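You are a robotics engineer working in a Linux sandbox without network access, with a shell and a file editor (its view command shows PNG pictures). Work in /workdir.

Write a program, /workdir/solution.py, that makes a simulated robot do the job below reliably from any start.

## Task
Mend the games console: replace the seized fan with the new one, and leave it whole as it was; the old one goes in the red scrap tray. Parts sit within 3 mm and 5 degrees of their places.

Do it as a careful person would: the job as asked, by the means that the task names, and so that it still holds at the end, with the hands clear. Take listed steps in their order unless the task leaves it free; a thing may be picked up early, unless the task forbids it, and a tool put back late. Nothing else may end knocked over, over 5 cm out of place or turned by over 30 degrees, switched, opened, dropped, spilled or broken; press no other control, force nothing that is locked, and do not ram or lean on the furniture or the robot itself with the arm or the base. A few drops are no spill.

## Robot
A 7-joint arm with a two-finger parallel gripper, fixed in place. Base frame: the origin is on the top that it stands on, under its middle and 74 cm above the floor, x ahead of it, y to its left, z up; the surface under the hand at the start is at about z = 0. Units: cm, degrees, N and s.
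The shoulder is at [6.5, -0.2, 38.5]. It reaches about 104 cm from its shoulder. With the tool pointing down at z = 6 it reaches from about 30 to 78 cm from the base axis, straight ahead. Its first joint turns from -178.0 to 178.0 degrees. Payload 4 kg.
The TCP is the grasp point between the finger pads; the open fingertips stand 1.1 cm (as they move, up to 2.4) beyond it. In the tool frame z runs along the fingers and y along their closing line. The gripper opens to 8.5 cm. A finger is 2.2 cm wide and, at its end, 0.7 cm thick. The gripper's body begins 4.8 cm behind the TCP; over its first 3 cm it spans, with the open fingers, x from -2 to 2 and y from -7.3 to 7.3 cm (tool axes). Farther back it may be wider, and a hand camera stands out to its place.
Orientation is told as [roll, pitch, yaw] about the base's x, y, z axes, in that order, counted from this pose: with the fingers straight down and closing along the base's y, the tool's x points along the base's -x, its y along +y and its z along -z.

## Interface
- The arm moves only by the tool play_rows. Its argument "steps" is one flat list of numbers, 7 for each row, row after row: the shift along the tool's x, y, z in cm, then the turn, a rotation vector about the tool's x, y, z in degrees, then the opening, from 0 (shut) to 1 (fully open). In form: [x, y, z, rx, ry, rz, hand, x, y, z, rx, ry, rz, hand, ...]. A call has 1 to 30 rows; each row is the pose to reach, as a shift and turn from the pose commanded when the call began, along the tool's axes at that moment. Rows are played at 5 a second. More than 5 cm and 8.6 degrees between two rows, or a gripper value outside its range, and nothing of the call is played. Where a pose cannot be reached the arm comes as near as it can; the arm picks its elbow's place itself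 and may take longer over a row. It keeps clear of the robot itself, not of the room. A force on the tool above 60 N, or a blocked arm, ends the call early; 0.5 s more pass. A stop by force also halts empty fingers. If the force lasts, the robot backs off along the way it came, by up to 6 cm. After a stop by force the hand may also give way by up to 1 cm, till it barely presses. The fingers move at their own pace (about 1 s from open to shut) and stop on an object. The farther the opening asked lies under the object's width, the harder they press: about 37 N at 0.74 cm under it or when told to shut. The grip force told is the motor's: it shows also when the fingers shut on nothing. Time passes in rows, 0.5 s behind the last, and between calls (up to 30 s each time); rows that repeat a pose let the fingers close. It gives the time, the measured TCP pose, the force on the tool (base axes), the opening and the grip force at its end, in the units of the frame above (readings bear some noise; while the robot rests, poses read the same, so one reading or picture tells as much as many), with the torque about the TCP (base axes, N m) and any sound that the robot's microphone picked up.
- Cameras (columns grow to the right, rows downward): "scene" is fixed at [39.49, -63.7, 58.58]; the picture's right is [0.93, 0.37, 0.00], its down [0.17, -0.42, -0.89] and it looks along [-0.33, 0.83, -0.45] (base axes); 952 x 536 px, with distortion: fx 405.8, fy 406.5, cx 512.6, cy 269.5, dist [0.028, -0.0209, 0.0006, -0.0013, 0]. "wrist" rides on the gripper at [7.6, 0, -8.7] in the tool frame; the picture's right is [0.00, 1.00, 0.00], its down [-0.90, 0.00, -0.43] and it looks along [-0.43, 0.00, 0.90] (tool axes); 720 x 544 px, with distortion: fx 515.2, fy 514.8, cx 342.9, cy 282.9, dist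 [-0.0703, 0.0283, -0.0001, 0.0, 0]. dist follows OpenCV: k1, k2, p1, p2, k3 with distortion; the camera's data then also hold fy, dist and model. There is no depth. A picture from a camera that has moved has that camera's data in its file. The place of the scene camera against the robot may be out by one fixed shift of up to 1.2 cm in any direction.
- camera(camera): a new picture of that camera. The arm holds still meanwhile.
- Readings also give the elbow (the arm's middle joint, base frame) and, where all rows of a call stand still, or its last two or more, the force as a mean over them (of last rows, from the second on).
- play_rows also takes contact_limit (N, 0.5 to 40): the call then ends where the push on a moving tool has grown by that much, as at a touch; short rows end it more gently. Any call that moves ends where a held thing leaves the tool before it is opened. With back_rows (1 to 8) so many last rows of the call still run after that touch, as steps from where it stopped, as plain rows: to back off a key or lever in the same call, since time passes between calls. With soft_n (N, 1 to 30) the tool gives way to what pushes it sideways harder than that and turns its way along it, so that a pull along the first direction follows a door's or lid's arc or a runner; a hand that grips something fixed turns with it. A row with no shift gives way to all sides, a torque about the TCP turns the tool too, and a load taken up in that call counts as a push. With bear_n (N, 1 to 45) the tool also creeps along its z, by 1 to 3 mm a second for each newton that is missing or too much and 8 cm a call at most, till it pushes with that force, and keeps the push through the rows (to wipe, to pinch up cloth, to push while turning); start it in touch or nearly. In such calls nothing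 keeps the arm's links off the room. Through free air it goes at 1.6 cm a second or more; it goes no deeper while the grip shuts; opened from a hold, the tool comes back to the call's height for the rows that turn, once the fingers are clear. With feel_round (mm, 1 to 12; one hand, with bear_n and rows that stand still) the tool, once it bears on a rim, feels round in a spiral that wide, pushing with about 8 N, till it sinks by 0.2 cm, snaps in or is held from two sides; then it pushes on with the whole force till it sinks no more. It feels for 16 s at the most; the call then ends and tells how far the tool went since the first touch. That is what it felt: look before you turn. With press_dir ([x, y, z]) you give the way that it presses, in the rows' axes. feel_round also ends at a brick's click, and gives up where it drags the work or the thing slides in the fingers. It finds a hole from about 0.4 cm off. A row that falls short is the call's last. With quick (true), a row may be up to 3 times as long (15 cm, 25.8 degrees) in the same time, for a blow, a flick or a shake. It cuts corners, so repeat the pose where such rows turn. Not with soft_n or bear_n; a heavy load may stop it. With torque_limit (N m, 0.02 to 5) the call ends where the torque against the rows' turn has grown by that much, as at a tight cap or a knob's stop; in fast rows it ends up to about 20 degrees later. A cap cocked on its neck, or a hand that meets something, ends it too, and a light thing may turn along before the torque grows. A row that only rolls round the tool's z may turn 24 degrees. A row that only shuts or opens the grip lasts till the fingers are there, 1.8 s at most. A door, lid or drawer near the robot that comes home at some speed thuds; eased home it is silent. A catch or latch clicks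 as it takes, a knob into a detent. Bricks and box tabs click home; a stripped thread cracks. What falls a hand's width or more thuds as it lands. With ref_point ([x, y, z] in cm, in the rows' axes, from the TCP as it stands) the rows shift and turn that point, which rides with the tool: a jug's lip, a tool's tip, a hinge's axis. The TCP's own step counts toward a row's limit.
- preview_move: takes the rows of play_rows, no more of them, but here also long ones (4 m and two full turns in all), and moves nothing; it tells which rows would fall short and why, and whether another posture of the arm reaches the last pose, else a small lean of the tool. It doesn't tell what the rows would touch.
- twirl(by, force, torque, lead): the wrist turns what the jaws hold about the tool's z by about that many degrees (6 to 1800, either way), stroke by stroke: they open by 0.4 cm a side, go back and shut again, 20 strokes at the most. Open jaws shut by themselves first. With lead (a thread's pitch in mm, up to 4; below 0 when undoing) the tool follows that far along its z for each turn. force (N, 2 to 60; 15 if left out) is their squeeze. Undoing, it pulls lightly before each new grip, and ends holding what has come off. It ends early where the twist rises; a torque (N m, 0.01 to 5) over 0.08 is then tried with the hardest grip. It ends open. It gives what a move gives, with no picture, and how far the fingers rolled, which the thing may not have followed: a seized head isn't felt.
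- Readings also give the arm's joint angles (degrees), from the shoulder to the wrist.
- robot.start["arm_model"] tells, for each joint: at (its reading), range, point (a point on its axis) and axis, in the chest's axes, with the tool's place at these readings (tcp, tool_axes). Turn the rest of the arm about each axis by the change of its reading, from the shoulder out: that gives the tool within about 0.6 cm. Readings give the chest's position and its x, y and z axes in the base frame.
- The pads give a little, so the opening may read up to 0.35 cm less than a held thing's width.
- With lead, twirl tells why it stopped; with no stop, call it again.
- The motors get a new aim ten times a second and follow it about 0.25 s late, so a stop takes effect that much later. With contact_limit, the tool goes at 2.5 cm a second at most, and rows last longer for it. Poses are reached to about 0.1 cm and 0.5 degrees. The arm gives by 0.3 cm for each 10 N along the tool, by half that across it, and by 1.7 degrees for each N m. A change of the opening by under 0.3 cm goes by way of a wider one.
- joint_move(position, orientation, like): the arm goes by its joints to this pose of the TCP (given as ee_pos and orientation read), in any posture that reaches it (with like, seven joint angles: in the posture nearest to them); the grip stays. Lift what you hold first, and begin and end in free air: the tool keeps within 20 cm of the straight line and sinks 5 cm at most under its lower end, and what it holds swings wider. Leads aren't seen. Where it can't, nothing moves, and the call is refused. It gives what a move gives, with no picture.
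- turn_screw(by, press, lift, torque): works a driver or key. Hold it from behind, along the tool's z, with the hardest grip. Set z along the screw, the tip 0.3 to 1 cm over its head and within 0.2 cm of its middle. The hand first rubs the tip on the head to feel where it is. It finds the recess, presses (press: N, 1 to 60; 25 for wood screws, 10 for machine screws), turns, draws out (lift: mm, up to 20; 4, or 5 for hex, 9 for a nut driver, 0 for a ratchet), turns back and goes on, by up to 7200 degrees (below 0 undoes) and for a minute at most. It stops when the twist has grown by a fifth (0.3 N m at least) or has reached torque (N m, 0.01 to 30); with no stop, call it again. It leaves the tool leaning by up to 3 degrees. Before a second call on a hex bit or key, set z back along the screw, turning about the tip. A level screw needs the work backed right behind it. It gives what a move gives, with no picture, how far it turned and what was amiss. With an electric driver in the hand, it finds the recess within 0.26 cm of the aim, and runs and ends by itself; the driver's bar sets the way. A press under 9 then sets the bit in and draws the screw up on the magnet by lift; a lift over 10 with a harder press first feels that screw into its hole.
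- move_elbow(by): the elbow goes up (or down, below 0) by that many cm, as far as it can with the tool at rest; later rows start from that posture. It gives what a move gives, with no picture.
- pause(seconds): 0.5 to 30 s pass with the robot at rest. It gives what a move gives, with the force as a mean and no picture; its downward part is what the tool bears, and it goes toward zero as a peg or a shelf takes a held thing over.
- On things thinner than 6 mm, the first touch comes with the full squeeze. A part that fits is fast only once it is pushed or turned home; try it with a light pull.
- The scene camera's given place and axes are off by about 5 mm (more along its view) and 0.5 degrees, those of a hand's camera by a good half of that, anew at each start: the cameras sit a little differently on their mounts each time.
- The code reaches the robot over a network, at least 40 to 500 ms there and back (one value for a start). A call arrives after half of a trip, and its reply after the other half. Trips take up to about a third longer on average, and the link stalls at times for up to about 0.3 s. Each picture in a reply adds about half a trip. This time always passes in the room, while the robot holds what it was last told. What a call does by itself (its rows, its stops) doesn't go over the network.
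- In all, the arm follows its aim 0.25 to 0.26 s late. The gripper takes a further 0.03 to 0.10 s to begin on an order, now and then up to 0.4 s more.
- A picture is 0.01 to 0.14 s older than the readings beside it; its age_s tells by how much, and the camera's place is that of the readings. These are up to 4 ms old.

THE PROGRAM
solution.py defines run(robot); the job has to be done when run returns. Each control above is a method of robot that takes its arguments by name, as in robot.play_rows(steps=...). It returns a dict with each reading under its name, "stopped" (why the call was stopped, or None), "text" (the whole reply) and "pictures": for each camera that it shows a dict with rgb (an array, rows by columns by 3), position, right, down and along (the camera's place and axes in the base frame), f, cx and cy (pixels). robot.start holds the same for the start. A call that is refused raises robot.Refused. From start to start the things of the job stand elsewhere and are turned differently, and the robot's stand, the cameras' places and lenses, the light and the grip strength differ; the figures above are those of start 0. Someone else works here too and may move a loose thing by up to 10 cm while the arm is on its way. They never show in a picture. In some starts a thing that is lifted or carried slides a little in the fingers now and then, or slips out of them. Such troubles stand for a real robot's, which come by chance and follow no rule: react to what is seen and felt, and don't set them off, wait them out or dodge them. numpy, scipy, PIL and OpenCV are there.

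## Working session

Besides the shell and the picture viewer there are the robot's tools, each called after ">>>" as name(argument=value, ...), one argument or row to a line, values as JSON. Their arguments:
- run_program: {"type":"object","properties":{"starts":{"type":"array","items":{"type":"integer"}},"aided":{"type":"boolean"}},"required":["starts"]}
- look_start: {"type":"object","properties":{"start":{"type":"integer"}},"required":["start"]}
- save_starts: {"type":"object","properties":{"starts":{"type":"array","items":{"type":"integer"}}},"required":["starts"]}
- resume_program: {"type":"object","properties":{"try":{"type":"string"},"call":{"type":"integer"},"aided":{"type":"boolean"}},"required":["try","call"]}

Start 0 reads:
clock: 0.0
ee_pos: [15.95, 51.94, 27.09]
orientation: [0.0, 0.0, 0.0]
contact_force: [-0.3, -0.5, -0.1]
wrist_torque: [-0.04, 0.02, -0.01]
gripper_width: 8.51
grip_force: 0.0
joint angles: [73.4, 36.9, -9.7, 80.6, 6.5, 63.1, 95.9]
elbow: [13.78, 23.94, 72.11]
chest position: [-0.0, -0.0, 38.47]
chest axes: [[1.0, 0.0004, 0.0], [-0.0004, 1.0, 0.0], [0.0, 0.0, 1.0]]
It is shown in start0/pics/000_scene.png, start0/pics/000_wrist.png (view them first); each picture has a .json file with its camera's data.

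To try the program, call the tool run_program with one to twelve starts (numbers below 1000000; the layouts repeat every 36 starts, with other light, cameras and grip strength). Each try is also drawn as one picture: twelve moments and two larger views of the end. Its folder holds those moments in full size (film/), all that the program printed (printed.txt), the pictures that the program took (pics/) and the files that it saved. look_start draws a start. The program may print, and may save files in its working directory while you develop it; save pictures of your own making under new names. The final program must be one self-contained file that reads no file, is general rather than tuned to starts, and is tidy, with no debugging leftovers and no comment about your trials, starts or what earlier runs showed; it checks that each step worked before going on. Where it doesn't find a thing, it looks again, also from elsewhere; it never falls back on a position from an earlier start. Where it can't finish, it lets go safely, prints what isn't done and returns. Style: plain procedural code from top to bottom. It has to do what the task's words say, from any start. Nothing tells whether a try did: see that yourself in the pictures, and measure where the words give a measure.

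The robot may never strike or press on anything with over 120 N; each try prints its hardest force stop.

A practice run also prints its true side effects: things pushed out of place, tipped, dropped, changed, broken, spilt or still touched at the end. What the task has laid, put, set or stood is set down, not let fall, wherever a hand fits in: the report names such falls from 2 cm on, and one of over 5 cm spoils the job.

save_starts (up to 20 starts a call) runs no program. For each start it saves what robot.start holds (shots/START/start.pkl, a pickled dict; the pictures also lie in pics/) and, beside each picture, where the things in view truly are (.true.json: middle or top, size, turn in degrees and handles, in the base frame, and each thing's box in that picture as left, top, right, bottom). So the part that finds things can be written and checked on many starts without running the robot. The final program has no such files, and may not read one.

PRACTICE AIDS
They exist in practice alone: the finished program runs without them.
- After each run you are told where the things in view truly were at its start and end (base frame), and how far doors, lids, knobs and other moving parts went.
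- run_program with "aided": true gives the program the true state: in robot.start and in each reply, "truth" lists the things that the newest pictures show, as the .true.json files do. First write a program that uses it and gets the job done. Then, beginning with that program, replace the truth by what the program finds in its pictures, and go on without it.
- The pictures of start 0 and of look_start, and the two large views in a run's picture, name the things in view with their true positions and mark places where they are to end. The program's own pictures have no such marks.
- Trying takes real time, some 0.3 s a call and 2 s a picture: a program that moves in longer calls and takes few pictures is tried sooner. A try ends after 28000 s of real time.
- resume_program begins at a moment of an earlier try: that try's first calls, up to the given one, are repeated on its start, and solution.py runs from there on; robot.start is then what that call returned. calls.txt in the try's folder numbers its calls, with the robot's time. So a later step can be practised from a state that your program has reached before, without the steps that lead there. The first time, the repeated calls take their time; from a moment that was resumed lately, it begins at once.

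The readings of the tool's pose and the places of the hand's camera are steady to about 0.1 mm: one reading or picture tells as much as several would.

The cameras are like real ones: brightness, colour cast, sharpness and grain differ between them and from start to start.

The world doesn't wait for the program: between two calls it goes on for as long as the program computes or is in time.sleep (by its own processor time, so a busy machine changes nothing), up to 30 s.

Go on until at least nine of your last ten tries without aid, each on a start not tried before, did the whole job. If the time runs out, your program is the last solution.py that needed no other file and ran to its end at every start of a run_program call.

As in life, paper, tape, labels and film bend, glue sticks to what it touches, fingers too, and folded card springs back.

```bash
cd /workdir; ls -laR . | head -50; cat start0/pics/*.json; nproc; free -g; python3 -c "import numpy, scipy, cv2, PIL, sys; print(sys.version, numpy.__version__, scipy.__version__, cv2.__version__, PIL.__version__)"
```

```text
.:
total 16
drwxr-xr-x  4 agent agent 4096 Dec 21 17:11 .
drwxr-xr-x 22 root  root  4096 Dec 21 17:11 ..
drwxr-xr-x  2 agent agent 4096 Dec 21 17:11 pics
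drwxr-xr-x  3 agent agent 4096 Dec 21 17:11 start0

./pics:
total 8
drwxr-xr-x 2 agent agent 4096 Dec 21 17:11 .
drwxr-xr-x 4 agent agent 4096 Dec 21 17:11 ..

./start0:
total 12
drwxr-xr-x 3 agent agent 4096 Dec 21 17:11 .
drwxr-xr-x 4 agent agent 4096 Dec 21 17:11 ..
drwxr-xr-x 2 agent agent 4096 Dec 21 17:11 pics

./start0/pics:
total 1012
drwxr-xr-x 2 agent agent   4096 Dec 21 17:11 .
drwxr-xr-x 3 agent agent   4096 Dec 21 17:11 ..
-rw-r--r-- 1 agent agent    272 Jan  1  1970 000_scene.json
-rw-r--r-- 1 agent agent 598293 Jan  1  1970 000_scene.png
-rw-r--r-- 1 agent agent    269 Jan  1  1970 000_wrist.json
-rw-r--r-- 1 agent agent 417334 Jan  1  1970 000_wrist.png
{"position": [39.49, -63.7, 58.58], "right": [0.9299, 0.3678, 0.0], "down": [0.1652, -0.4176, -0.8935], "along": [-0.3286, 0.8308, -0.4491], "f": 405.8, "cx": 512.6, "cy": 269.5, "fy": 406.5, "dist": [0.028, -0.0209, 0.0006, -0.0013, 0], "model": "radial", "age_s": 0.111}{"position": [8.27, 51.96, 35.77], "right": [-0.0005, 1.0, -0.0015], "down": [0.9029, 0.0011, 0.4299], "along": [0.4299, -0.0012, -0.9029], "f": 515.2, "cx": 342.9, "cy": 282.9, "fy": 514.8, "dist": [-0.0703, 0.0283, -0.0001, 0.0, 0], "model": "radial", "age_s": 0.097}2
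               total        used        free      shared  buff/cache   available
Mem:               3           0           3           0           0           3
Swap:              0           0           0
3.13.15 (main, Aug  5 2026, 12:25:43) [GCC 15.3.0] 2.3.5 1.16.1 4.12.0 12.3.0
```

View /workdir/start0/pics/000_scene.png

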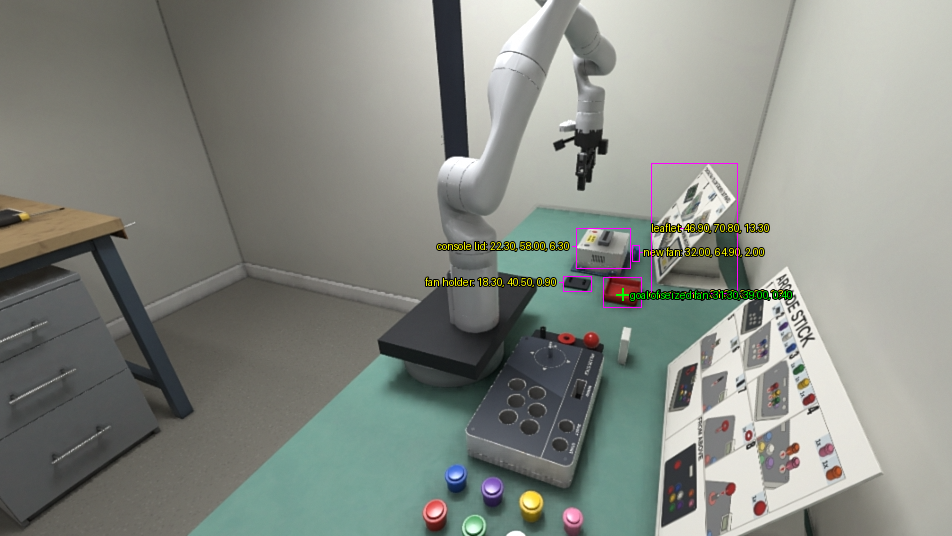

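View /workdir/start0/pics/000_wrist.png

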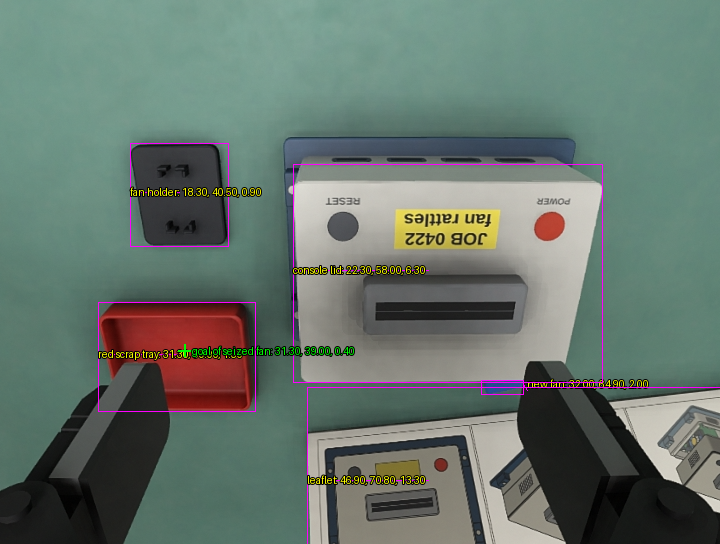

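>>> save_starts(
  starts=[0,1,2,3,4,5,6,7,8,9,10,11,12,13,14,15,16,17,18,19],
)

```text
shots/0: start.pkl, pics/000_scene.true.json, pics/000_wrist.true.json
shots/1: start.pkl, pics/000_scene.true.json, pics/000_wrist.true.json
shots/2: start.pkl, pics/000_scene.true.json, pics/000_wrist.true.json
shots/3: start.pkl, pics/000_scene.true.json, pics/000_wrist.true.json
shots/4: start.pkl, pics/000_scene.true.json, pics/000_wrist.true.json
shots/5: start.pkl, pics/000_scene.true.json, pics/000_wrist.true.json
shots/6: start.pkl, pics/000_scene.true.json, pics/000_wrist.true.json
shots/7: start.pkl, pics/000_scene.true.json, pics/000_wrist.true.json
shots/8: start.pkl, pics/000_scene.true.json, pics/000_wrist.true.json
shots/9: start.pkl, pics/000_scene.true.json, pics/000_wrist.true.json
shots/10: start.pkl, pics/000_scene.true.json, pics/000_wrist.true.json
shots/11: start.pkl, pics/000_scene.true.json, pics/000_wrist.true.json
shots/12: start.pkl, pics/000_scene.true.json, pics/000_wrist.true.json
shots/13: start.pkl, pics/000_scene.true.json, pics/000_wrist.true.json
shots/14: start.pkl, pics/000_scene.true.json, pics/000_wrist.true.json
shots/15: start.pkl, pics/000_scene.true.json, pics/000_wrist.true.json
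shots/16: start.pkl, pics/000_scene.true.json, pics/000_wrist.true.json
shots/17: start.pkl, pics/000_scene.true.json, pics/000_wrist.true.json
shots/18: start.pkl, pics/000_scene.true.json, pics/000_wrist.true.json
shots/19: start.pkl, pics/000_scene.true.json, pics/000_wrist.true.json
```

>>> look_start(
  start=1,
)

```text
clock: 0.0
ee_pos: [-1.17, 45.0, 28.4]
orientation: [0.0, 0.0, 0.0]
contact_force: [-0.2, 0.0, 0.3]
wrist_torque: [0.02, 0.0, -0.02]
gripper_width: 8.53
grip_force: 0.0
joint angles: [93.3, 27.2, -8.1, 95.1, 4.4, 58.0, 77.1]
elbow: [5.37, 19.08, 75.94]
chest position: [-0.0, 0.01, 38.47]
chest axes: [[1.0, 0.0, 0.0], [0.0, 1.0, 0.0], [0.0, 0.0, 1.0]]
pictures: runs/002_start1/pics/000_scene.png, runs/002_start1/pics/000_wrist.png
```

```bash
cd /workdir; ls -R shots/0 runs; cat shots/0/pics/*.true.json; python3 -c "
import pickle
d=pickle.load(open('shots/0/start.pkl','rb'))
for k,v in d.items():
    if k=='pictures':
        for c,p in v.items():
            print(c,{a:(b.shape if a=='rgb' else b) for a,b in p.items()})
    else: print(k,v)
"
```

```text
runs:
002_start1

runs/002_start1:
pics

runs/002_start1/pics:
000_scene.json
000_scene.png
000_wrist.json
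000_wrist.png

shots/0:
pics
start.pkl

shots/0/pics:
000_scene.json
000_scene.png
000_scene.true.json
000_wrist.json
000_wrist.png
000_wrist.true.json
{"time_s": 0.0, "things": [{"name": "new fan", "centre": [32.0, 64.9, 2.0], "size": [1.2, 4.0, 4.0], "yaw": 14.0, "tilt": 0, "foot_top_z": [0.0, 4.0], "box": [632, 245, 639, 261]}, {"name": "console lid", "centre": [22.3, 58.0, 6.3], "size": [17.6, 13.6, 6.1], "yaw": -90.0, "tilt": 0, "foot_top_z": [3.2, 9.3], "box": [576, 228, 630, 268]}, {"name": "red scrap tray", "top": [31.3, 39.0, 0.4], "size": [10.0, 8.0], "yaw": -90.0}, {"name": "fan holder", "centre": [18.3, 40.5, 0.9], "size": [6.0, 7.2, 1.8], "yaw": -90.0, "tilt": 0, "foot_top_z": [0.0, 1.8], "box": [563, 276, 591, 291]}, {"name": "red scrap tray", "centre": [31.3, 39.0, 1.3], "size": [11.0, 9.0, 2.5], "yaw": -90.0, "tilt": 0, "foot_top_z": [0.0, 2.5], "box": [603, 277, 641, 307]}, {"name": "leaflet", "centre": [46.9, 70.8, 13.3], "size": [42.0, 19.3, 26.5], "yaw": -83.0, "tilt": 0, "foot_top_z": [0.0, 26.5], "box": [651, 163, 737, 293]}]}{"time_s": 0.0, "things": [{"name": "new fan", "centre": [32.0, 64.9, 2.0], "size": [1.2, 4.0, 4.0], "yaw": 14.0, "tilt": 0, "foot_top_z": [0.0, 4.0], "box": [481, 380, 523, 394]}, {"name": "console lid", "centre": [22.3, 58.0, 6.3], "size": [17.6, 13.6, 6.1], "yaw": -90.0, "tilt": 0, "foot_top_z": [3.2, 9.3], "box": [293, 164, 602, 382]}, {"name": "red scrap tray", "top": [31.3, 39.0, 0.4], "size": [10.0, 8.0], "yaw": -90.0}, {"name": "fan holder", "centre": [18.3, 40.5, 0.9], "size": [6.0, 7.2, 1.8], "yaw": -90.0, "tilt": 0, "foot_top_z": [0.0, 1.8], "box": [130, 143, 228, 246]}, {"name": "red scrap tray", "centre": [31.3, 39.0, 1.3], "size": [11.0, 9.0, 2.5], "yaw": -90.0, "tilt": 0, "foot_top_z": [0.0, 2.5], "box": [98, 302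, 255, 411]}, {"name": "leaflet", "centre": [46.9, 70.8, 13.3], "size": [42.0, 19.3, 26.5], "yaw": -83.0, "tilt": 0, "foot_top_z": [0.0, 26.5], "box": [307, 387, 724, 576]}]}stopped None
text clock: 0.0
ee_pos: [15.95, 51.94, 27.09]
orientation: [0.0, 0.0, 0.0]
contact_force: [-0.3, -0.5, -0.1]
wrist_torque: [-0.04, 0.02, -0.01]
gripper_width: 8.51
grip_force: 0.0
joint angles: [73.4, 36.9, -9.7, 80.6, 6.5, 63.1, 95.9]
elbow: [13.78, 23.94, 72.11]
chest position: [-0.0, -0.0, 38.47]
chest axes: [[1.0, 0.0004, 0.0], [-0.0004, 1.0, 0.0], [0.0, 0.0, 1.0]]
clock 0.0
ee_pos [15.95, 51.94, 27.09]
orientation [0.0, 0.0, 0.0]
contact_force [-0.3, -0.5, -0.1]
wrist_torque [-0.04, 0.02, -0.01]
gripper_width 8.51
grip_force 0.0
joint angles [73.4, 36.9, -9.7, 80.6, 6.5, 63.1, 95.9]
elbow [13.78, 23.94, 72.11]
chest position [-0.0, -0.0, 38.47]
chest axes [[1.0, 0.0004, 0.0], [-0.0004, 1.0, 0.0], [0.0, 0.0, 1.0]]
scene {'position': array([ 39.49, -63.7 ,  58.58]), 'right': array([0.9299, 0.3678, 0.    ]), 'down': array([ 0.1652, -0.4176, -0.8935]), 'along': array([-0.3286,  0.8308, -0.4491]), 'f': 405.8, 'cx': 512.6, 'cy': 269.5, 'fy': 406.5, 'dist': array([ 0.028 , -0.0209,  0.0006, -0.0013,  0.    ]), 'model': 'radial', 'age_s': 0.111, 'rgb': (536, 952, 3)}
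wrist {'position': array([ 8.27, 51.96, 35.77]), 'right': array([-5.0e-04,  1.0e+00, -1.5e-03]), 'down': array([0.9029, 0.0011, 0.4299]), 'along': array([ 0.4299, -0.0012, -0.9029]), 'f': 515.2, 'cx': 342.9, 'cy': 282.9, 'fy': 514.8, 'dist': array([-0.0703,  0.0283, -0.0001,  0.    ,  0.    ]), 'model': 'radial', 'age_s': 0.097, 'rgb': (544, 720, 3)}
arm_model {'at': [73.37, 36.88, -9.67, 80.57, 6.5, 63.09, 95.94], 'range': [[-175.0, 175.0], [-126.0, 126.0], [-175.0, 175.0], [2.0, 145.0], [-175.0, 175.0], [-117.0, 117.0], [-175.0, 175.0]], 'point': [[6.0, 0.0, -12.83], [6.52, -0.15, 0.0], [10.74, 11.76, 16.83], [13.73, 23.96, 33.72], [15.02, 42.54, 24.36], [15.98, 51.94, 19.56], [15.96, 51.94, 2.82]], 'axis': [[0.0, 0.0, 1.0], [-0.9581, 0.2863, 0.0], [-0.1718, -0.575, -0.7999], [-0.983, 0.1534, 0.1008], [-0.092, -0.887, 0.4525], [-0.9947, 0.1032, -0.0001], [-0.0001, 0.0, 1.0]], 'slides': [False, False, False, False, False, False, False], 'tcp': [15.96, 51.94, -11.39], 'tool_axes': [[-1.0, -0.0004, -0.0001], [-0.0004, 1.0, 0.0], [0.0001, 0.0, -1.0]]}
```

View /workdir/runs/002_start1/pics/000_scene.png

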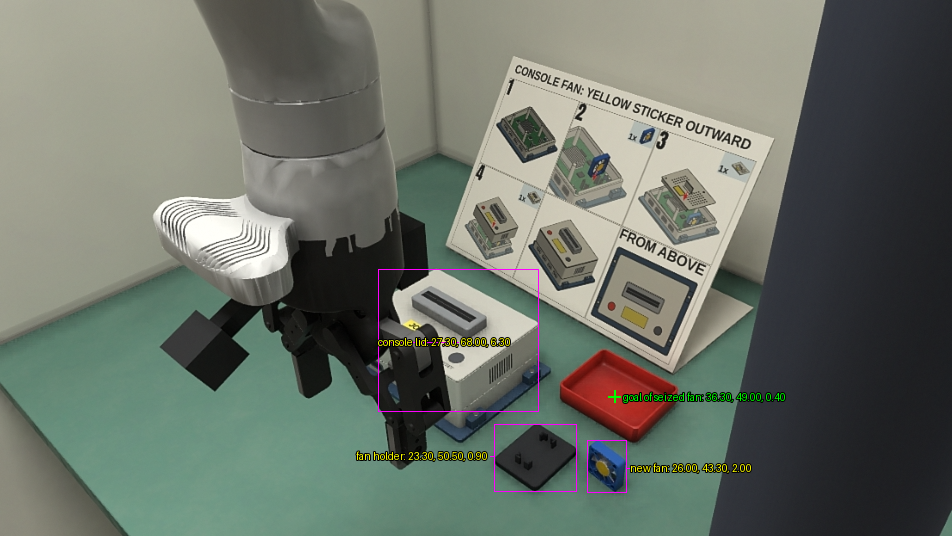

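View /workdir/runs/002_start1/pics/000_wrist.png

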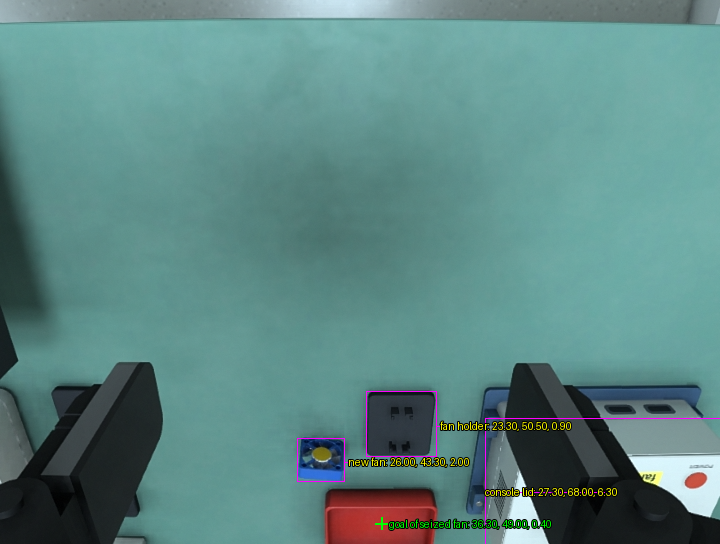

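>>> save_starts(
  starts=[20,21,22,23,24,25,26,27,28,29,30,31,32,33,34,35],
)

```text
shots/20: start.pkl, pics/000_scene.true.json, pics/000_wrist.true.json
shots/21: start.pkl, pics/000_scene.true.json, pics/000_wrist.true.json
shots/22: start.pkl, pics/000_scene.true.json, pics/000_wrist.true.json
shots/23: start.pkl, pics/000_scene.true.json, pics/000_wrist.true.json
shots/24: start.pkl, pics/000_scene.true.json, pics/000_wrist.true.json
shots/25: start.pkl, pics/000_scene.true.json, pics/000_wrist.true.json
shots/26: start.pkl, pics/000_scene.true.json, pics/000_wrist.true.json
shots/27: start.pkl, pics/000_scene.true.json, pics/000_wrist.true.json
shots/28: start.pkl, pics/000_scene.true.json, pics/000_wrist.true.json
shots/29: start.pkl, pics/000_scene.true.json, pics/000_wrist.true.json
shots/30: start.pkl, pics/000_scene.true.json, pics/000_wrist.true.json
shots/31: start.pkl, pics/000_scene.true.json, pics/000_wrist.true.json
shots/32: start.pkl, pics/000_scene.true.json, pics/000_wrist.true.json
shots/33: start.pkl, pics/000_scene.true.json, pics/000_wrist.true.json
shots/34: start.pkl, pics/000_scene.true.json, pics/000_wrist.true.json
shots/35: start.pkl, pics/000_scene.true.json, pics/000_wrist.true.json
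```

```bash
cd /workdir; mkdir -p tools view; cat > tools/survey.py <<'E'
import pickle, json, numpy as np, cv2
for s in range(36):
    d=pickle.load(open(f'shots/{s}/start.pkl','rb'))
    th={}
    for c in ('scene','wrist'):
        for t in json.load(open(f'shots/{s}/pics/000_{c}.true.json'))['things']:
            if 'centre' in t: th[t['name']]=t
    print(s,'ee',d['ee_pos'],d['orientation'],'cam',d['pictures']['scene']['position'], d['pictures']['scene']['f'], d['pictures']['wrist']['f'], d['pictures']['wrist']['rgb'].shape)
    for n in sorted(th): print('    ',n,th[n]['centre'],th[n]['size'],th[n]['yaw'],th[n]['tilt'])
for cam in ('scene','wrist'):
  for k in range(3):
    ims=[]
    for s in range(k*12,k*12+12):
        d=pickle.load(open(f'shots/{s}/start.pkl','rb'))
        im=cv2.resize(d['pictures'][cam]['rgb'][:,:,::-1],(634,357) if cam=='scene' else (480,363),interpolation=cv2.INTER_AREA).copy()
        cv2.putText(im,str(s),(5,25),0,0.9,(0,0,255),2)
        ims.append(im)
    n=3 if cam=='scene' else 4
    cv2.imwrite(f'view/{cam}{k}.png',np.vstack([np.hstack(ims[i:i+n]) for i in range(0,12,n)]))
E
python3 tools/survey.py
```

```text
0 ee [15.95, 51.94, 27.09] [0.0, 0.0, 0.0] cam [ 39.49 -63.7   58.58] 405.8 515.2 (544, 720, 3)
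     console lid [22.3, 58.0, 6.3] [17.6, 13.6, 6.1] -90.0 0
     fan holder [18.3, 40.5, 0.9] [6.0, 7.2, 1.8] -90.0 0
     leaflet [46.9, 70.8, 13.3] [42.0, 19.3, 26.5] -83.0 0
     new fan [32.0, 64.9, 2.0] [1.2, 4.0, 4.0] 14.0 0
     red scrap tray [31.3, 39.0, 1.3] [11.0, 9.0, 2.5] -90.0 0
1 ee [-1.17, 45.0, 28.4] [0.0, 0.0, 0.0] cam [-21.29  13.93  63.07] 761.2 515.2 (544, 720, 3)
     console lid [27.3, 68.0, 6.3] [17.6, 13.6, 6.1] -90.0 0
     fan holder [23.3, 50.5, 0.9] [6.0, 7.2, 1.8] -90.0 0
     new fan [26.0, 43.3, 2.0] [1.2, 4.0, 4.0] 174.0 0
2 ee [45.54, 6.56, 37.56] [0.0, -0.1, 0.0] cam [91.99 18.36 80.33] 761.2 515.2 (544, 720, 3)
     console lid [68.0, -22.3, 6.3] [17.6, 13.6, 6.1] 180.0 0
     fan holder [51.0, -16.4, 0.9] [6.0, 7.2, 1.8] 145.0 0
     new fan [47.2, -13.6, 2.4] [1.2, 4.0, 4.0] -113.0 14
3 ee [14.53, 45.95, 36.26] [0.0, 0.0, 0.0] cam [-18.87  90.55  78.34] 761.2 515.2 (544, 720, 3)
     console lid [22.3, 58.0, 6.3] [17.6, 13.6, 6.1] -90.0 0
     fan holder [18.3, 40.5, 0.9] [6.0, 7.2, 1.8] -90.0 0
     new fan [31.1, 31.1, 2.0] [1.2, 4.0, 4.0] -50.0 0
     red scrap tray [28.5, 40.6, 1.3] [11.0, 9.0, 2.5] 95.0 0
4 ee [-9.6, 44.99, 37.54] [0.1, 0.0, 0.1] cam [-71.34 -31.38 119.24] 761.2 515.2 (544, 720, 3)
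     console lid [22.3, 58.0, 6.3] [17.6, 13.6, 6.1] -90.0 0
     new fan [9.4, 47.5, 2.0] [1.2, 4.0, 4.0] -137.0 0
5 ee [22.29, 40.24, 36.11] [0.0, 0.0, 0.0] cam [-1.6  66.12 98.51] 761.2 515.2 (544, 720, 3)
     ball top [28.2, 16.5, 3.0] [3.5, 3.5, 3.3] -90.0 0
     console lid [22.3, 63.0, 6.3] [17.6, 13.6, 6.1] -90.0 0
     dust washer [22.6, 16.5, 1.9] [3.8, 3.8, 0.2] -90.0 0
     fan holder [18.3, 45.5, 0.9] [6.0, 7.2, 1.8] -90.0 0
     memory card [35.3, 16.5, 3.3] [4.7, 1.6, 6.6] -90.0 0
     new fan [21.8, 36.0, 2.0] [1.2, 4.0, 4.0] 70.0 0
     peg holder [22.6, 16.5, 1.2] [5.2, 16.4, 2.4] -90.0 0
     red scrap tray [31.3, 44.0, 1.3] [11.0, 9.0, 2.5] -90.0 0
     shaft sleeve [17.0, 16.5, 2.1] [1.4, 1.4, 2.6] -90.0 0
6 ee [7.92, 42.46, 35.58] [0.0, 0.0, 0.0] cam [-8.54 71.12 91.62] 704.1 515.2 (544, 720, 3)
     console lid [27.3, 63.0, 6.3] [17.6, 13.6, 6.1] -90.0 0
     fan holder [23.3, 45.5, 0.9] [6.0, 7.2, 1.8] -90.0 0
     new fan [15.4, 52.8, 2.0] [1.2, 4.0, 4.0] 176.0 0
     red scrap tray [36.3, 44.0, 1.3] [11.0, 9.0, 2.5] -90.0 0
     shaft sleeve [22.0, 16.5, 2.1] [1.4, 1.4, 2.6] -90.0 0
7 ee [29.19, 33.39, 28.9] [0.0, 0.0, 0.0] cam [-39.84 -19.44  78.33] 761.2 515.2 (544, 720, 3)
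     arcade stick case [28.3, 1.0, 4.5] [28.0, 17.6, 8.9] -90.0 0
     ball top [33.2, 21.5, 3.0] [3.5, 3.5, 3.3] -90.0 0
     console lid [27.3, 68.0, 6.3] [17.6, 13.6, 6.1] -90.0 0
     dust washer [27.6, 21.5, 1.9] [3.8, 3.8, 0.2] -90.0 0
     fan holder [18.2, 52.0, 0.9] [6.0, 7.2, 1.8] -122.0 0
     memory card [40.3, 21.5, 3.3] [4.7, 1.6, 6.6] -90.0 0
     new fan [24.4, 53.7, 2.4] [1.2, 4.0, 4.0] 123.0 14
     peg holder [27.6, 21.5, 1.2] [5.2, 16.4, 2.4] -90.0 0
     red scrap tray [36.3, 49.0, 1.3] [11.0, 9.0, 2.5] -90.0 0
     shaft sleeve [22.0, 21.5, 2.1] [1.4, 1.4, 2.6] -90.0 0
8 ee [3.78, 49.08, 31.09] [0.0, 0.0, 0.0] cam [ 0.62 80.97 95.39] 761.2 515.2 (544, 720, 3)
     console lid [27.3, 68.0, 6.3] [17.6, 13.6, 6.1] -90.0 0
     fan holder [23.3, 50.5, 0.9] [6.0, 7.2, 1.8] -90.0 0
     new fan [30.9, 39.7, 2.0] [1.2, 4.0, 4.0] 151.0 0
     red scrap tray [36.3, 49.0, 1.3] [11.0, 9.0, 2.5] -90.0 0
     shaft sleeve [22.0, 21.5, 2.1] [1.4, 1.4, 2.6] -90.0 0
9 ee [19.47, 37.12, 36.65] [0.0, 0.0, 0.0] cam [-58.7  -52.09 104.58] 761.2 515.2 (544, 720, 3)
     ball top [28.2, 16.5, 3.0] [3.5, 3.5, 3.3] -90.0 0
     console lid [22.3, 63.0, 6.3] [17.6, 13.6, 6.1] -90.0 0
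     dust washer [22.6, 16.5, 1.9] [3.8, 3.8, 0.2] -90.0 0
     fan holder [18.3, 45.5, 0.9] [6.0, 7.2, 1.8] -90.0 0
     leaflet [49.5, 53.6, 13.3] [42.0, 19.3, 26.5] -96.0 0
     memory card [35.3, 16.5, 3.3] [4.7, 1.6, 6.6] -90.0 0
     new fan [14.1, 32.4, 2.0] [1.2, 4.0, 4.0] -28.0 0
     peg holder [22.6, 16.5, 1.2] [5.2, 16.4, 2.4] -90.0 0
     red scrap tray [31.3, 44.0, 1.3] [11.0, 9.0, 2.5] -90.0 0
     shaft sleeve [17.0, 16.5, 2.1] [1.4, 1.4, 2.6] -90.0 0
10 ee [-19.53, 41.62, 28.05] [0.0, 0.0, 0.0] cam [-32.67   6.81  67.32] 761.2 515.2 (544, 720, 3)
     console lid [22.3, 63.0, 6.3] [17.6, 13.6, 6.1] -90.0 0
     new fan [10.6, 59.5, 2.0] [1.2, 4.0, 4.0] 155.0 0
11 ee [17.58, 42.42, 29.98] [0.0, 0.0, 0.0] cam [ -8.97 101.57  76.74] 761.2 515.2 (544, 720, 3)
     ball top [28.2, 21.5, 3.0] [3.5, 3.5, 3.3] -90.0 0
     console lid [22.3, 68.0, 6.3] [17.6, 13.6, 6.1] -90.0 0
     dust washer [22.6, 21.5, 1.9] [3.8, 3.8, 0.2] -90.0 0
     fan holder [19.0, 45.8, 0.9] [6.0, 7.2, 1.8] -62.0 0
     leaflet [48.1, 60.3, 13.3] [42.0, 19.3, 26.5] -88.0 0
     memory card [35.3, 21.5, 3.3] [4.7, 1.6, 6.6] -90.0 0
     new fan [13.1, 42.8, 0.6] [1.2, 4.0, 4.0] -43.0 90
     peg holder [22.6, 21.5, 1.2] [5.2, 16.4, 2.4] -90.0 0
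     red scrap tray [31.3, 49.0, 1.3] [11.0, 9.0, 2.5] -90.0 0
     shaft sleeve [17.0, 21.5, 2.1] [1.4, 1.4, 2.6] -90.0 0
12 ee [21.19, 38.87, 29.16] [0.0, 0.0, 0.0] cam [-23.91 100.64  69.75] 761.2 515.2 (544, 720, 3)
     ball top [33.2, 21.5, 3.0] [3.5, 3.5, 3.3] -90.0 0
     console lid [27.3, 68.0, 6.3] [17.6, 13.6, 6.1] -90.0 0
     dust washer [27.6, 21.5, 1.9] [3.8, 3.8, 0.2] -90.0 0
     fan holder [18.2, 49.5, 0.9] [6.0, 7.2, 1.8] -96.0 0
     memory card [40.3, 21.5, 3.3] [4.7, 1.6, 6.6] -90.0 0
     new fan [21.6, 54.4, 2.4] [1.2, 4.0, 4.0] 169.0 12
     peg holder [27.6, 21.5, 1.2] [5.2, 16.4, 2.4] -90.0 0
     red scrap tray [36.3, 49.0, 1.3] [11.0, 9.0, 2.5] -90.0 0
     shaft sleeve [22.0, 21.5, 2.1] [1.4, 1.4, 2.6] -90.0 0
13 ee [46.83, -22.98, 27.1] [0.0, 0.0, 0.0] cam [106.01  15.05  84.26] 761.2 515.2 (544, 720, 3)
     ball top [26.5, -33.2, 3.0] [3.5, 3.5, 3.3] 180.0 0
     console lid [73.0, -27.3, 6.3] [17.6, 13.6, 6.1] 180.0 0
     dust washer [26.5, -27.6, 1.9] [3.8, 3.8, 0.2] 180.0 0
     fan holder [55.5, -23.3, 0.9] [6.0, 7.2, 1.8] 180.0 0
     memory card [26.5, -40.3, 3.3] [4.7, 1.6, 6.6] 180.0 0
     new fan [51.0, -13.1, 2.0] [1.2, 4.0, 4.0] 95.0 0
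     peg holder [26.5, -27.6, 1.2] [5.2, 16.4, 2.4] -180.0 0
     red scrap tray [54.0, -36.3, 1.3] [11.0, 9.0, 2.5] 180.0 0
     shaft sleeve [26.5, -22.0, 2.1] [1.4, 1.4, 2.6] -180.0 0
14 ee [12.79, 46.23, 29.11] [0.0, 0.0, 0.0] cam [-37.15  94.55  67.85] 761.2 515.2 (544, 720, 3)
     ball top [33.2, 16.5, 3.0] [3.5, 3.5, 3.3] -90.0 0
     console lid [27.3, 63.0, 6.3] [17.6, 13.6, 6.1] -90.0 0
     dust washer [27.6, 16.5, 1.9] [3.8, 3.8, 0.2] -90.0 0
     fan holder [23.3, 45.5, 0.9] [6.0, 7.2, 1.8] -90.0 0
     new fan [12.9, 59.5, 2.0] [1.2, 4.0, 4.0] -27.0 0
     peg holder [27.6, 16.5, 1.2] [5.2, 16.4, 2.4] -90.0 0
     red scrap tray [36.3, 44.0, 1.3] [11.0, 9.0, 2.5] -90.0 0
     shaft sleeve [22.0, 16.5, 2.1] [1.4, 1.4, 2.6] -90.0 0
15 ee [-11.9, 42.24, 33.51] [0.0, 0.0, 0.0] cam [14.01  4.84 80.07] 761.2 515.2 (544, 720, 3)
     console lid [27.3, 63.0, 6.3] [17.6, 13.6, 6.1] -90.0 0
     new fan [17.3, 41.5, 0.6] [1.2, 4.0, 4.0] -140.0 90
16 ee [-8.59, 45.43, 36.92] [0.0, 0.0, 0.0] cam [ 4.89 73.96 99.75] 761.2 515.2 (544, 720, 3)
     console lid [27.3, 63.0, 6.3] [17.6, 13.6, 6.1] -90.0 0
     new fan [19.5, 42.2, 2.4] [1.2, 4.0, 4.0] -87.0 15
17 ee [24.04, 44.68, 29.72] [0.1, 0.0, 0.0] cam [-12.03  39.19  69.28] 761.2 515.2 (544, 720, 3)
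     console lid [70.9, 32.3, 6.3] [17.6, 13.6, 6.1] -135.0 0
     new fan [49.7, 10.1, 2.0] [1.2, 4.0, 4.0] 28.0 0
18 ee [52.79, 7.49, 33.98] [0.0, 0.0, 0.0] cam [43.8  53.38 91.13] 741.9 515.2 (544, 720, 3)
     ball top [35.1, -11.8, 3.0] [3.5, 3.5, 3.3] -135.0 0
     console lid [63.9, 25.2, 6.3] [17.6, 13.6, 6.1] -135.0 0
     dust washer [31.2, -7.8, 1.9] [3.8, 3.8, 0.2] -135.0 0
     fan holder [48.6, 15.9, 0.9] [6.0, 7.2, 1.8] -100.0 0
     leaflet [82.1, -0.7, 13.3] [42.0, 19.3, 26.5] -136.0 0
     memory card [40.2, -16.8, 3.3] [4.7, 1.6, 6.6] -135.0 0
     new fan [48.7, 20.6, 2.4] [1.2, 4.0, 4.0] -180.0 14
     peg holder [31.2, -7.8, 1.2] [5.2, 16.4, 2.4] -135.0 0
     red scrap tray [56.8, 5.4, 1.3] [11.0, 9.0, 2.5] -135.0 0
     shaft sleeve [27.2, -3.9, 2.1] [1.4, 1.4, 2.6] -135.0 0
19 ee [50.7, -18.71, 35.84] [0.0, 0.0, 0.0] cam [-19.37  26.43  65.46] 761.2 515.2 (544, 720, 3)
     arcade stick case [24.3, -15.8, 4.5] [28.0, 17.6, 8.9] -135.0 0
     ball top [42.2, -4.7, 3.0] [3.5, 3.5, 3.3] -135.0 0
     console lid [70.9, 32.3, 6.3] [17.6, 13.6, 6.1] -135.0 0
     dust washer [38.3, -0.8, 1.9] [3.8, 3.8, 0.2] -135.0 0
     leaflet [46.1, -37.6, 13.3] [42.0, 19.3, 26.5] -135.0 0
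     memory card [47.2, -9.8, 3.3] [4.7, 1.6, 6.6] -135.0 0
     new fan [46.2, 15.4, 2.0] [1.2, 4.0, 4.0] 119.0 0
     peg holder [38.3, -0.8, 1.2] [5.2, 16.4, 2.4] -135.0 0
     shaft sleeve [34.3, 3.2, 2.1] [1.4, 1.4, 2.6] -135.0 0
20 ee [21.79, 49.77, 27.9] [0.0, 0.0, 0.0] cam [ 1.44 88.47 91.7 ] 761.2 515.2 (544, 720, 3)
     ball top [28.2, 21.5, 3.0] [3.5, 3.5, 3.3] -90.0 0
     console lid [22.3, 68.0, 6.3] [17.6, 13.6, 6.1] -90.0 0
     dust washer [22.6, 21.5, 1.9] [3.8, 3.8, 0.2] -90.0 0
     fan holder [18.3, 50.5, 0.9] [6.0, 7.2, 1.8] -90.0 0
     leaflet [49.6, 61.1, 13.3] [42.0, 19.3, 26.5] -89.0 0
     memory card [35.3, 21.5, 3.3] [4.7, 1.6, 6.6] -90.0 0
     new fan [9.6, 59.2, 2.0] [1.2, 4.0, 4.0] -12.0 0
     peg holder [22.6, 21.5, 1.2] [5.2, 16.4, 2.4] -90.0 0
     red scrap tray [31.3, 49.0, 1.3] [11.0, 9.0, 2.5] -90.0 0
     shaft sleeve [17.0, 21.5, 2.1] [1.4, 1.4, 2.6] -90.0 0
21 ee [27.25, 45.53, 31.9] [0.1, 0.0, 0.0] cam [-8.22 28.41 70.65] 761.2 515.2 (544, 720, 3)
     console lid [70.9, 32.3, 6.3] [17.6, 13.6, 6.1] -135.0 0
     new fan [47.2, 15.7, 2.0] [1.2, 4.0, 4.0] -5.0 0
22 ee [39.11, 31.24, 31.17] [0.0, 0.0, 0.0] cam [-15.74  87.24  77.29] 682.1 515.2 (544, 720, 3)
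     ball top [28.2, 16.5, 3.0] [3.5, 3.5, 3.3] -90.0 0
     console lid [22.3, 63.0, 6.3] [17.6, 13.6, 6.1] -90.0 0
     dust washer [22.6, 16.5, 1.9] [3.8, 3.8, 0.2] -90.0 0
     fan holder [18.3, 45.5, 0.9] [6.0, 7.2, 1.8] -90.0 0
     leaflet [54.2, -4.0, 13.3] [42.0, 19.3, 26.5] -90.0 0
     memory card [35.3, 16.5, 3.3] [4.7, 1.6, 6.6] -90.0 0
     new fan [19.7, 34.4, 2.0] [1.2, 4.0, 4.0] 7.0 0
     peg holder [22.6, 16.5, 1.2] [5.2, 16.4, 2.4] -90.0 0
     red scrap tray [31.3, 44.0, 1.3] [11.0, 9.0, 2.5] -90.0 0
     shaft sleeve [17.0, 16.5, 2.1] [1.4, 1.4, 2.6] -90.0 0
23 ee [-6.31, 50.8, 30.94] [0.0, 0.0, 0.0] cam [-20.4   15.64  79.35] 749.5 515.2 (544, 720, 3)
     console lid [27.3, 58.0, 6.3] [17.6, 13.6, 6.1] -90.0 0
     fan holder [23.3, 40.5, 0.9] [6.0, 7.2, 1.8] -90.0 0
     new fan [17.9, 37.1, 2.0] [1.2, 4.0, 4.0] 35.0 0
24 ee [47.9, 17.1, 32.3] [0.0, 0.0, 0.0] cam [-62.28 -69.    99.61] 761.2 515.2 (544, 720, 3)
     ball top [33.2, 6.5, 3.0] [3.5, 3.5, 3.3] -90.0 0
     console lid [27.3, 53.0, 6.3] [17.6, 13.6, 6.1] -90.0 0
     dust washer [27.6, 6.5, 1.9] [3.8, 3.8, 0.2] -90.0 0
     fan holder [23.3, 35.5, 0.9] [6.0, 7.2, 1.8] -90.0 0
     leaflet [55.5, 50.0, 13.3] [42.0, 19.3, 26.5] -90.0 0
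     memory card [40.3, 6.5, 3.3] [4.7, 1.6, 6.6] -90.0 0
     new fan [14.4, 54.2, 2.0] [1.2, 4.0, 4.0] -119.0 0
     peg holder [27.6, 6.5, 1.2] [5.2, 16.4, 2.4] -90.0 0
     red scrap tray [36.3, 34.0, 1.3] [11.0, 9.0, 2.5] -90.0 0
     shaft sleeve [22.0, 6.5, 2.1] [1.4, 1.4, 2.6] -90.0 0
25 ee [18.46, 42.14, 37.48] [0.1, 0.0, 0.0] cam [-23.    29.95  86.71] 736.2 515.2 (544, 720, 3)
     console lid [27.3, 58.0, 6.3] [17.6, 13.6, 6.1] -90.0 0
     fan holder [23.3, 40.5, 0.9] [6.0, 7.2, 1.8] -90.0 0
     new fan [14.4, 46.4, 2.0] [1.2, 4.0, 4.0] -51.0 0
     red scrap tray [36.3, 39.0, 1.3] [11.0, 9.0, 2.5] -90.0 0
26 ee [34.47, 25.37, 30.0] [0.0, 0.0, 0.0] cam [-9.09 98.6  84.25] 760.4 515.2 (544, 720, 3)
     arcade stick case [28.3, 1.0, 4.5] [28.0, 17.6, 8.9] -90.0 0
     ball top [33.2, 21.5, 3.0] [3.5, 3.5, 3.3] -90.0 0
     console lid [27.3, 68.0, 6.3] [17.6, 13.6, 6.1] -90.0 0
     dust washer [27.6, 21.5, 1.9] [3.8, 3.8, 0.2] -90.0 0
     fan holder [23.3, 50.5, 0.9] [6.0, 7.2, 1.8] -90.0 0
     leaflet [59.2, 1.0, 13.3] [42.0, 19.3, 26.5] -90.0 0
     memory card [40.3, 21.5, 3.3] [4.7, 1.6, 6.6] -90.0 0
     new fan [26.3, 41.7, 2.0] [1.2, 4.0, 4.0] 97.0 0
     peg holder [27.6, 21.5, 1.2] [5.2, 16.4, 2.4] -90.0 0
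     red scrap tray [36.3, 49.0, 1.3] [11.0, 9.0, 2.5] -90.0 0
     shaft sleeve [22.0, 21.5, 2.1] [1.4, 1.4, 2.6] -90.0 0
27 ee [48.58, 24.34, 37.33] [0.0, 0.0, 0.0] cam [-38.89  97.77 119.81] 761.2 515.2 (544, 720, 3)
     ball top [28.2, 21.5, 3.0] [3.5, 3.5, 3.3] -90.0 0
     console lid [22.3, 68.0, 6.3] [17.6, 13.6, 6.1] -90.0 0
     dust washer [22.6, 21.5, 1.9] [3.8, 3.8, 0.2] -90.0 0
     leaflet [54.2, 1.0, 13.3] [42.0, 19.3, 26.5] -90.0 0
     memory card [35.3, 21.5, 3.3] [4.7, 1.6, 6.6] -90.0 0
     new fan [9.5, 52.3, 2.0] [1.2, 4.0, 4.0] -59.0 0
28 ee [6.84, 41.66, 30.17] [0.0, 0.0, 0.0] cam [-2.38 -6.11 59.  ] 761.2 515.2 (544, 720, 3)
     console lid [22.3, 68.0, 6.3] [17.6, 13.6, 6.1] -90.0 0
     dust washer [22.6, 21.5, 1.9] [3.8, 3.8, 0.2] -90.0 0
     fan holder [12.5, 52.6, 0.9] [6.0, 7.2, 1.8] -84.0 0
     memory card [35.3, 21.5, 3.3] [4.7, 1.6, 6.6] -90.0 0
     new fan [10.2, 47.3, 2.4] [1.2, 4.0, 4.0] -161.0 13
     peg holder [22.6, 21.5, 1.2] [5.2, 16.4, 2.4] -90.0 0
     red scrap tray [31.3, 49.0, 1.3] [11.0, 9.0, 2.5] -90.0 0
     shaft sleeve [17.0, 21.5, 2.1] [1.4, 1.4, 2.6] -90.0 0
29 ee [-11.2, 44.6, 34.85] [0.0, 0.0, 0.1] cam [-24.29  99.54  80.7 ] 761.2 515.2 (544, 720, 3)
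     console lid [22.3, 68.0, 6.3] [17.6, 13.6, 6.1] -90.0 0
     new fan [16.5, 44.2, 2.0] [1.2, 4.0, 4.0] -114.0 0
30 ee [41.45, 35.13, 28.75] [0.0, 0.0, 0.0] cam [-26.6   15.13  71.79] 761.2 515.2 (544, 720, 3)
     ball top [33.2, 16.5, 3.0] [3.5, 3.5, 3.3] -90.0 0
     console lid [27.3, 63.0, 6.3] [17.6, 13.6, 6.1] -90.0 0
     fan holder [23.3, 45.5, 0.9] [6.0, 7.2, 1.8] -90.0 0
     leaflet [53.3, 67.3, 13.3] [42.0, 19.3, 26.5] -91.0 0
     memory card [40.3, 16.5, 3.3] [4.7, 1.6, 6.6] -90.0 0
     new fan [17.2, 50.0, 2.0] [1.2, 4.0, 4.0] 18.0 0
     peg holder [27.6, 16.5, 1.2] [5.2, 16.4, 2.4] -90.0 0
     red scrap tray [36.3, 44.0, 1.3] [11.0, 9.0, 2.5] -90.0 0
31 ee [44.91, 30.59, 32.87] [0.0, 0.0, 0.1] cam [-17.09  88.9   75.34] 690.7 515.2 (544, 720, 3)
     ball top [33.2, 21.5, 3.0] [3.5, 3.5, 3.3] -90.0 0
     console lid [27.3, 68.0, 6.3] [17.6, 13.6, 6.1] -90.0 0
     dust washer [27.6, 21.5, 1.9] [3.8, 3.8, 0.2] -90.0 0
     fan holder [23.3, 50.5, 0.9] [6.0, 7.2, 1.8] -90.0 0
     leaflet [55.6, 65.6, 13.3] [42.0, 19.3, 26.5] -82.0 0
     memory card [40.3, 21.5, 3.3] [4.7, 1.6, 6.6] -90.0 0
     new fan [28.7, 45.5, 0.6] [1.2, 4.0, 4.0] 170.0 90
     peg holder [27.6, 21.5, 1.2] [5.2, 16.4, 2.4] -90.0 0
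     red scrap tray [36.3, 49.0, 1.3] [11.0, 9.0, 2.5] -90.0 0
     shaft sleeve [22.0, 21.5, 2.1] [1.4, 1.4, 2.6] -90.0 0
32 ee [31.14, 29.03, 34.28] [0.0, 0.0, 0.0] cam [-21.49  24.16  83.92] 761.2 515.2 (544, 720, 3)
     arcade stick case [23.3, 1.0, 4.5] [28.0, 17.6, 8.9] -90.0 0
     ball top [28.2, 21.5, 3.0] [3.5, 3.5, 3.3] -90.0 0
     console lid [22.3, 68.0, 6.3] [17.6, 13.6, 6.1] -90.0 0
     dust washer [22.6, 21.5, 1.9] [3.8, 3.8, 0.2] -90.0 0
     fan holder [16.9, 45.7, 0.9] [6.0, 7.2, 1.8] -105.0 0
     leaflet [54.2, 1.0, 13.3] [42.0, 19.3, 26.5] -90.0 0
     memory card [35.3, 21.5, 3.3] [4.7, 1.6, 6.6] -90.0 0
     new fan [22.8, 44.9, 1.0] [1.2, 4.0, 4.0] 165.0 99
     peg holder [22.6, 21.5, 1.2] [5.2, 16.4, 2.4] -90.0 0
     red scrap tray [31.3, 49.0, 1.3] [11.0, 9.0, 2.5] -90.0 0
     shaft sleeve [17.0, 21.5, 2.1] [1.4, 1.4, 2.6] -90.0 0
33 ee [47.38, 4.48, 37.27] [0.0, 0.0, 0.0] cam [102.12  26.73  74.57] 761.2 515.2 (544, 720, 3)
     console lid [68.0, -22.3, 6.3] [17.6, 13.6, 6.1] 180.0 0
     fan holder [50.5, -18.3, 0.9] [6.0, 7.2, 1.8] 180.0 0
     new fan [53.0, -10.0, 2.0] [1.2, 4.0, 4.0] -35.0 0
34 ee [2.92, 49.8, 34.0] [0.0, 0.0, 0.0] cam [-19.06  16.6   73.62] 761.2 515.2 (544, 720, 3)
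     console lid [27.3, 63.0, 6.3] [17.6, 13.6, 6.1] -90.0 0
     fan holder [23.3, 45.5, 0.9] [6.0, 7.2, 1.8] -90.0 0
     new fan [26.5, 35.0, 2.0] [1.2, 4.0, 4.0] -17.0 0
35 ee [-15.33, 43.34, 37.38] [0.0, 0.0, 0.1] cam [-28.89  89.89  84.72] 761.2 515.2 (544, 720, 3)
     console lid [22.3, 63.0, 6.3] [17.6, 13.6, 6.1] -90.0 0
     new fan [14.8, 39.0, 2.0] [1.2, 4.0, 4.0] 32.0 0
```

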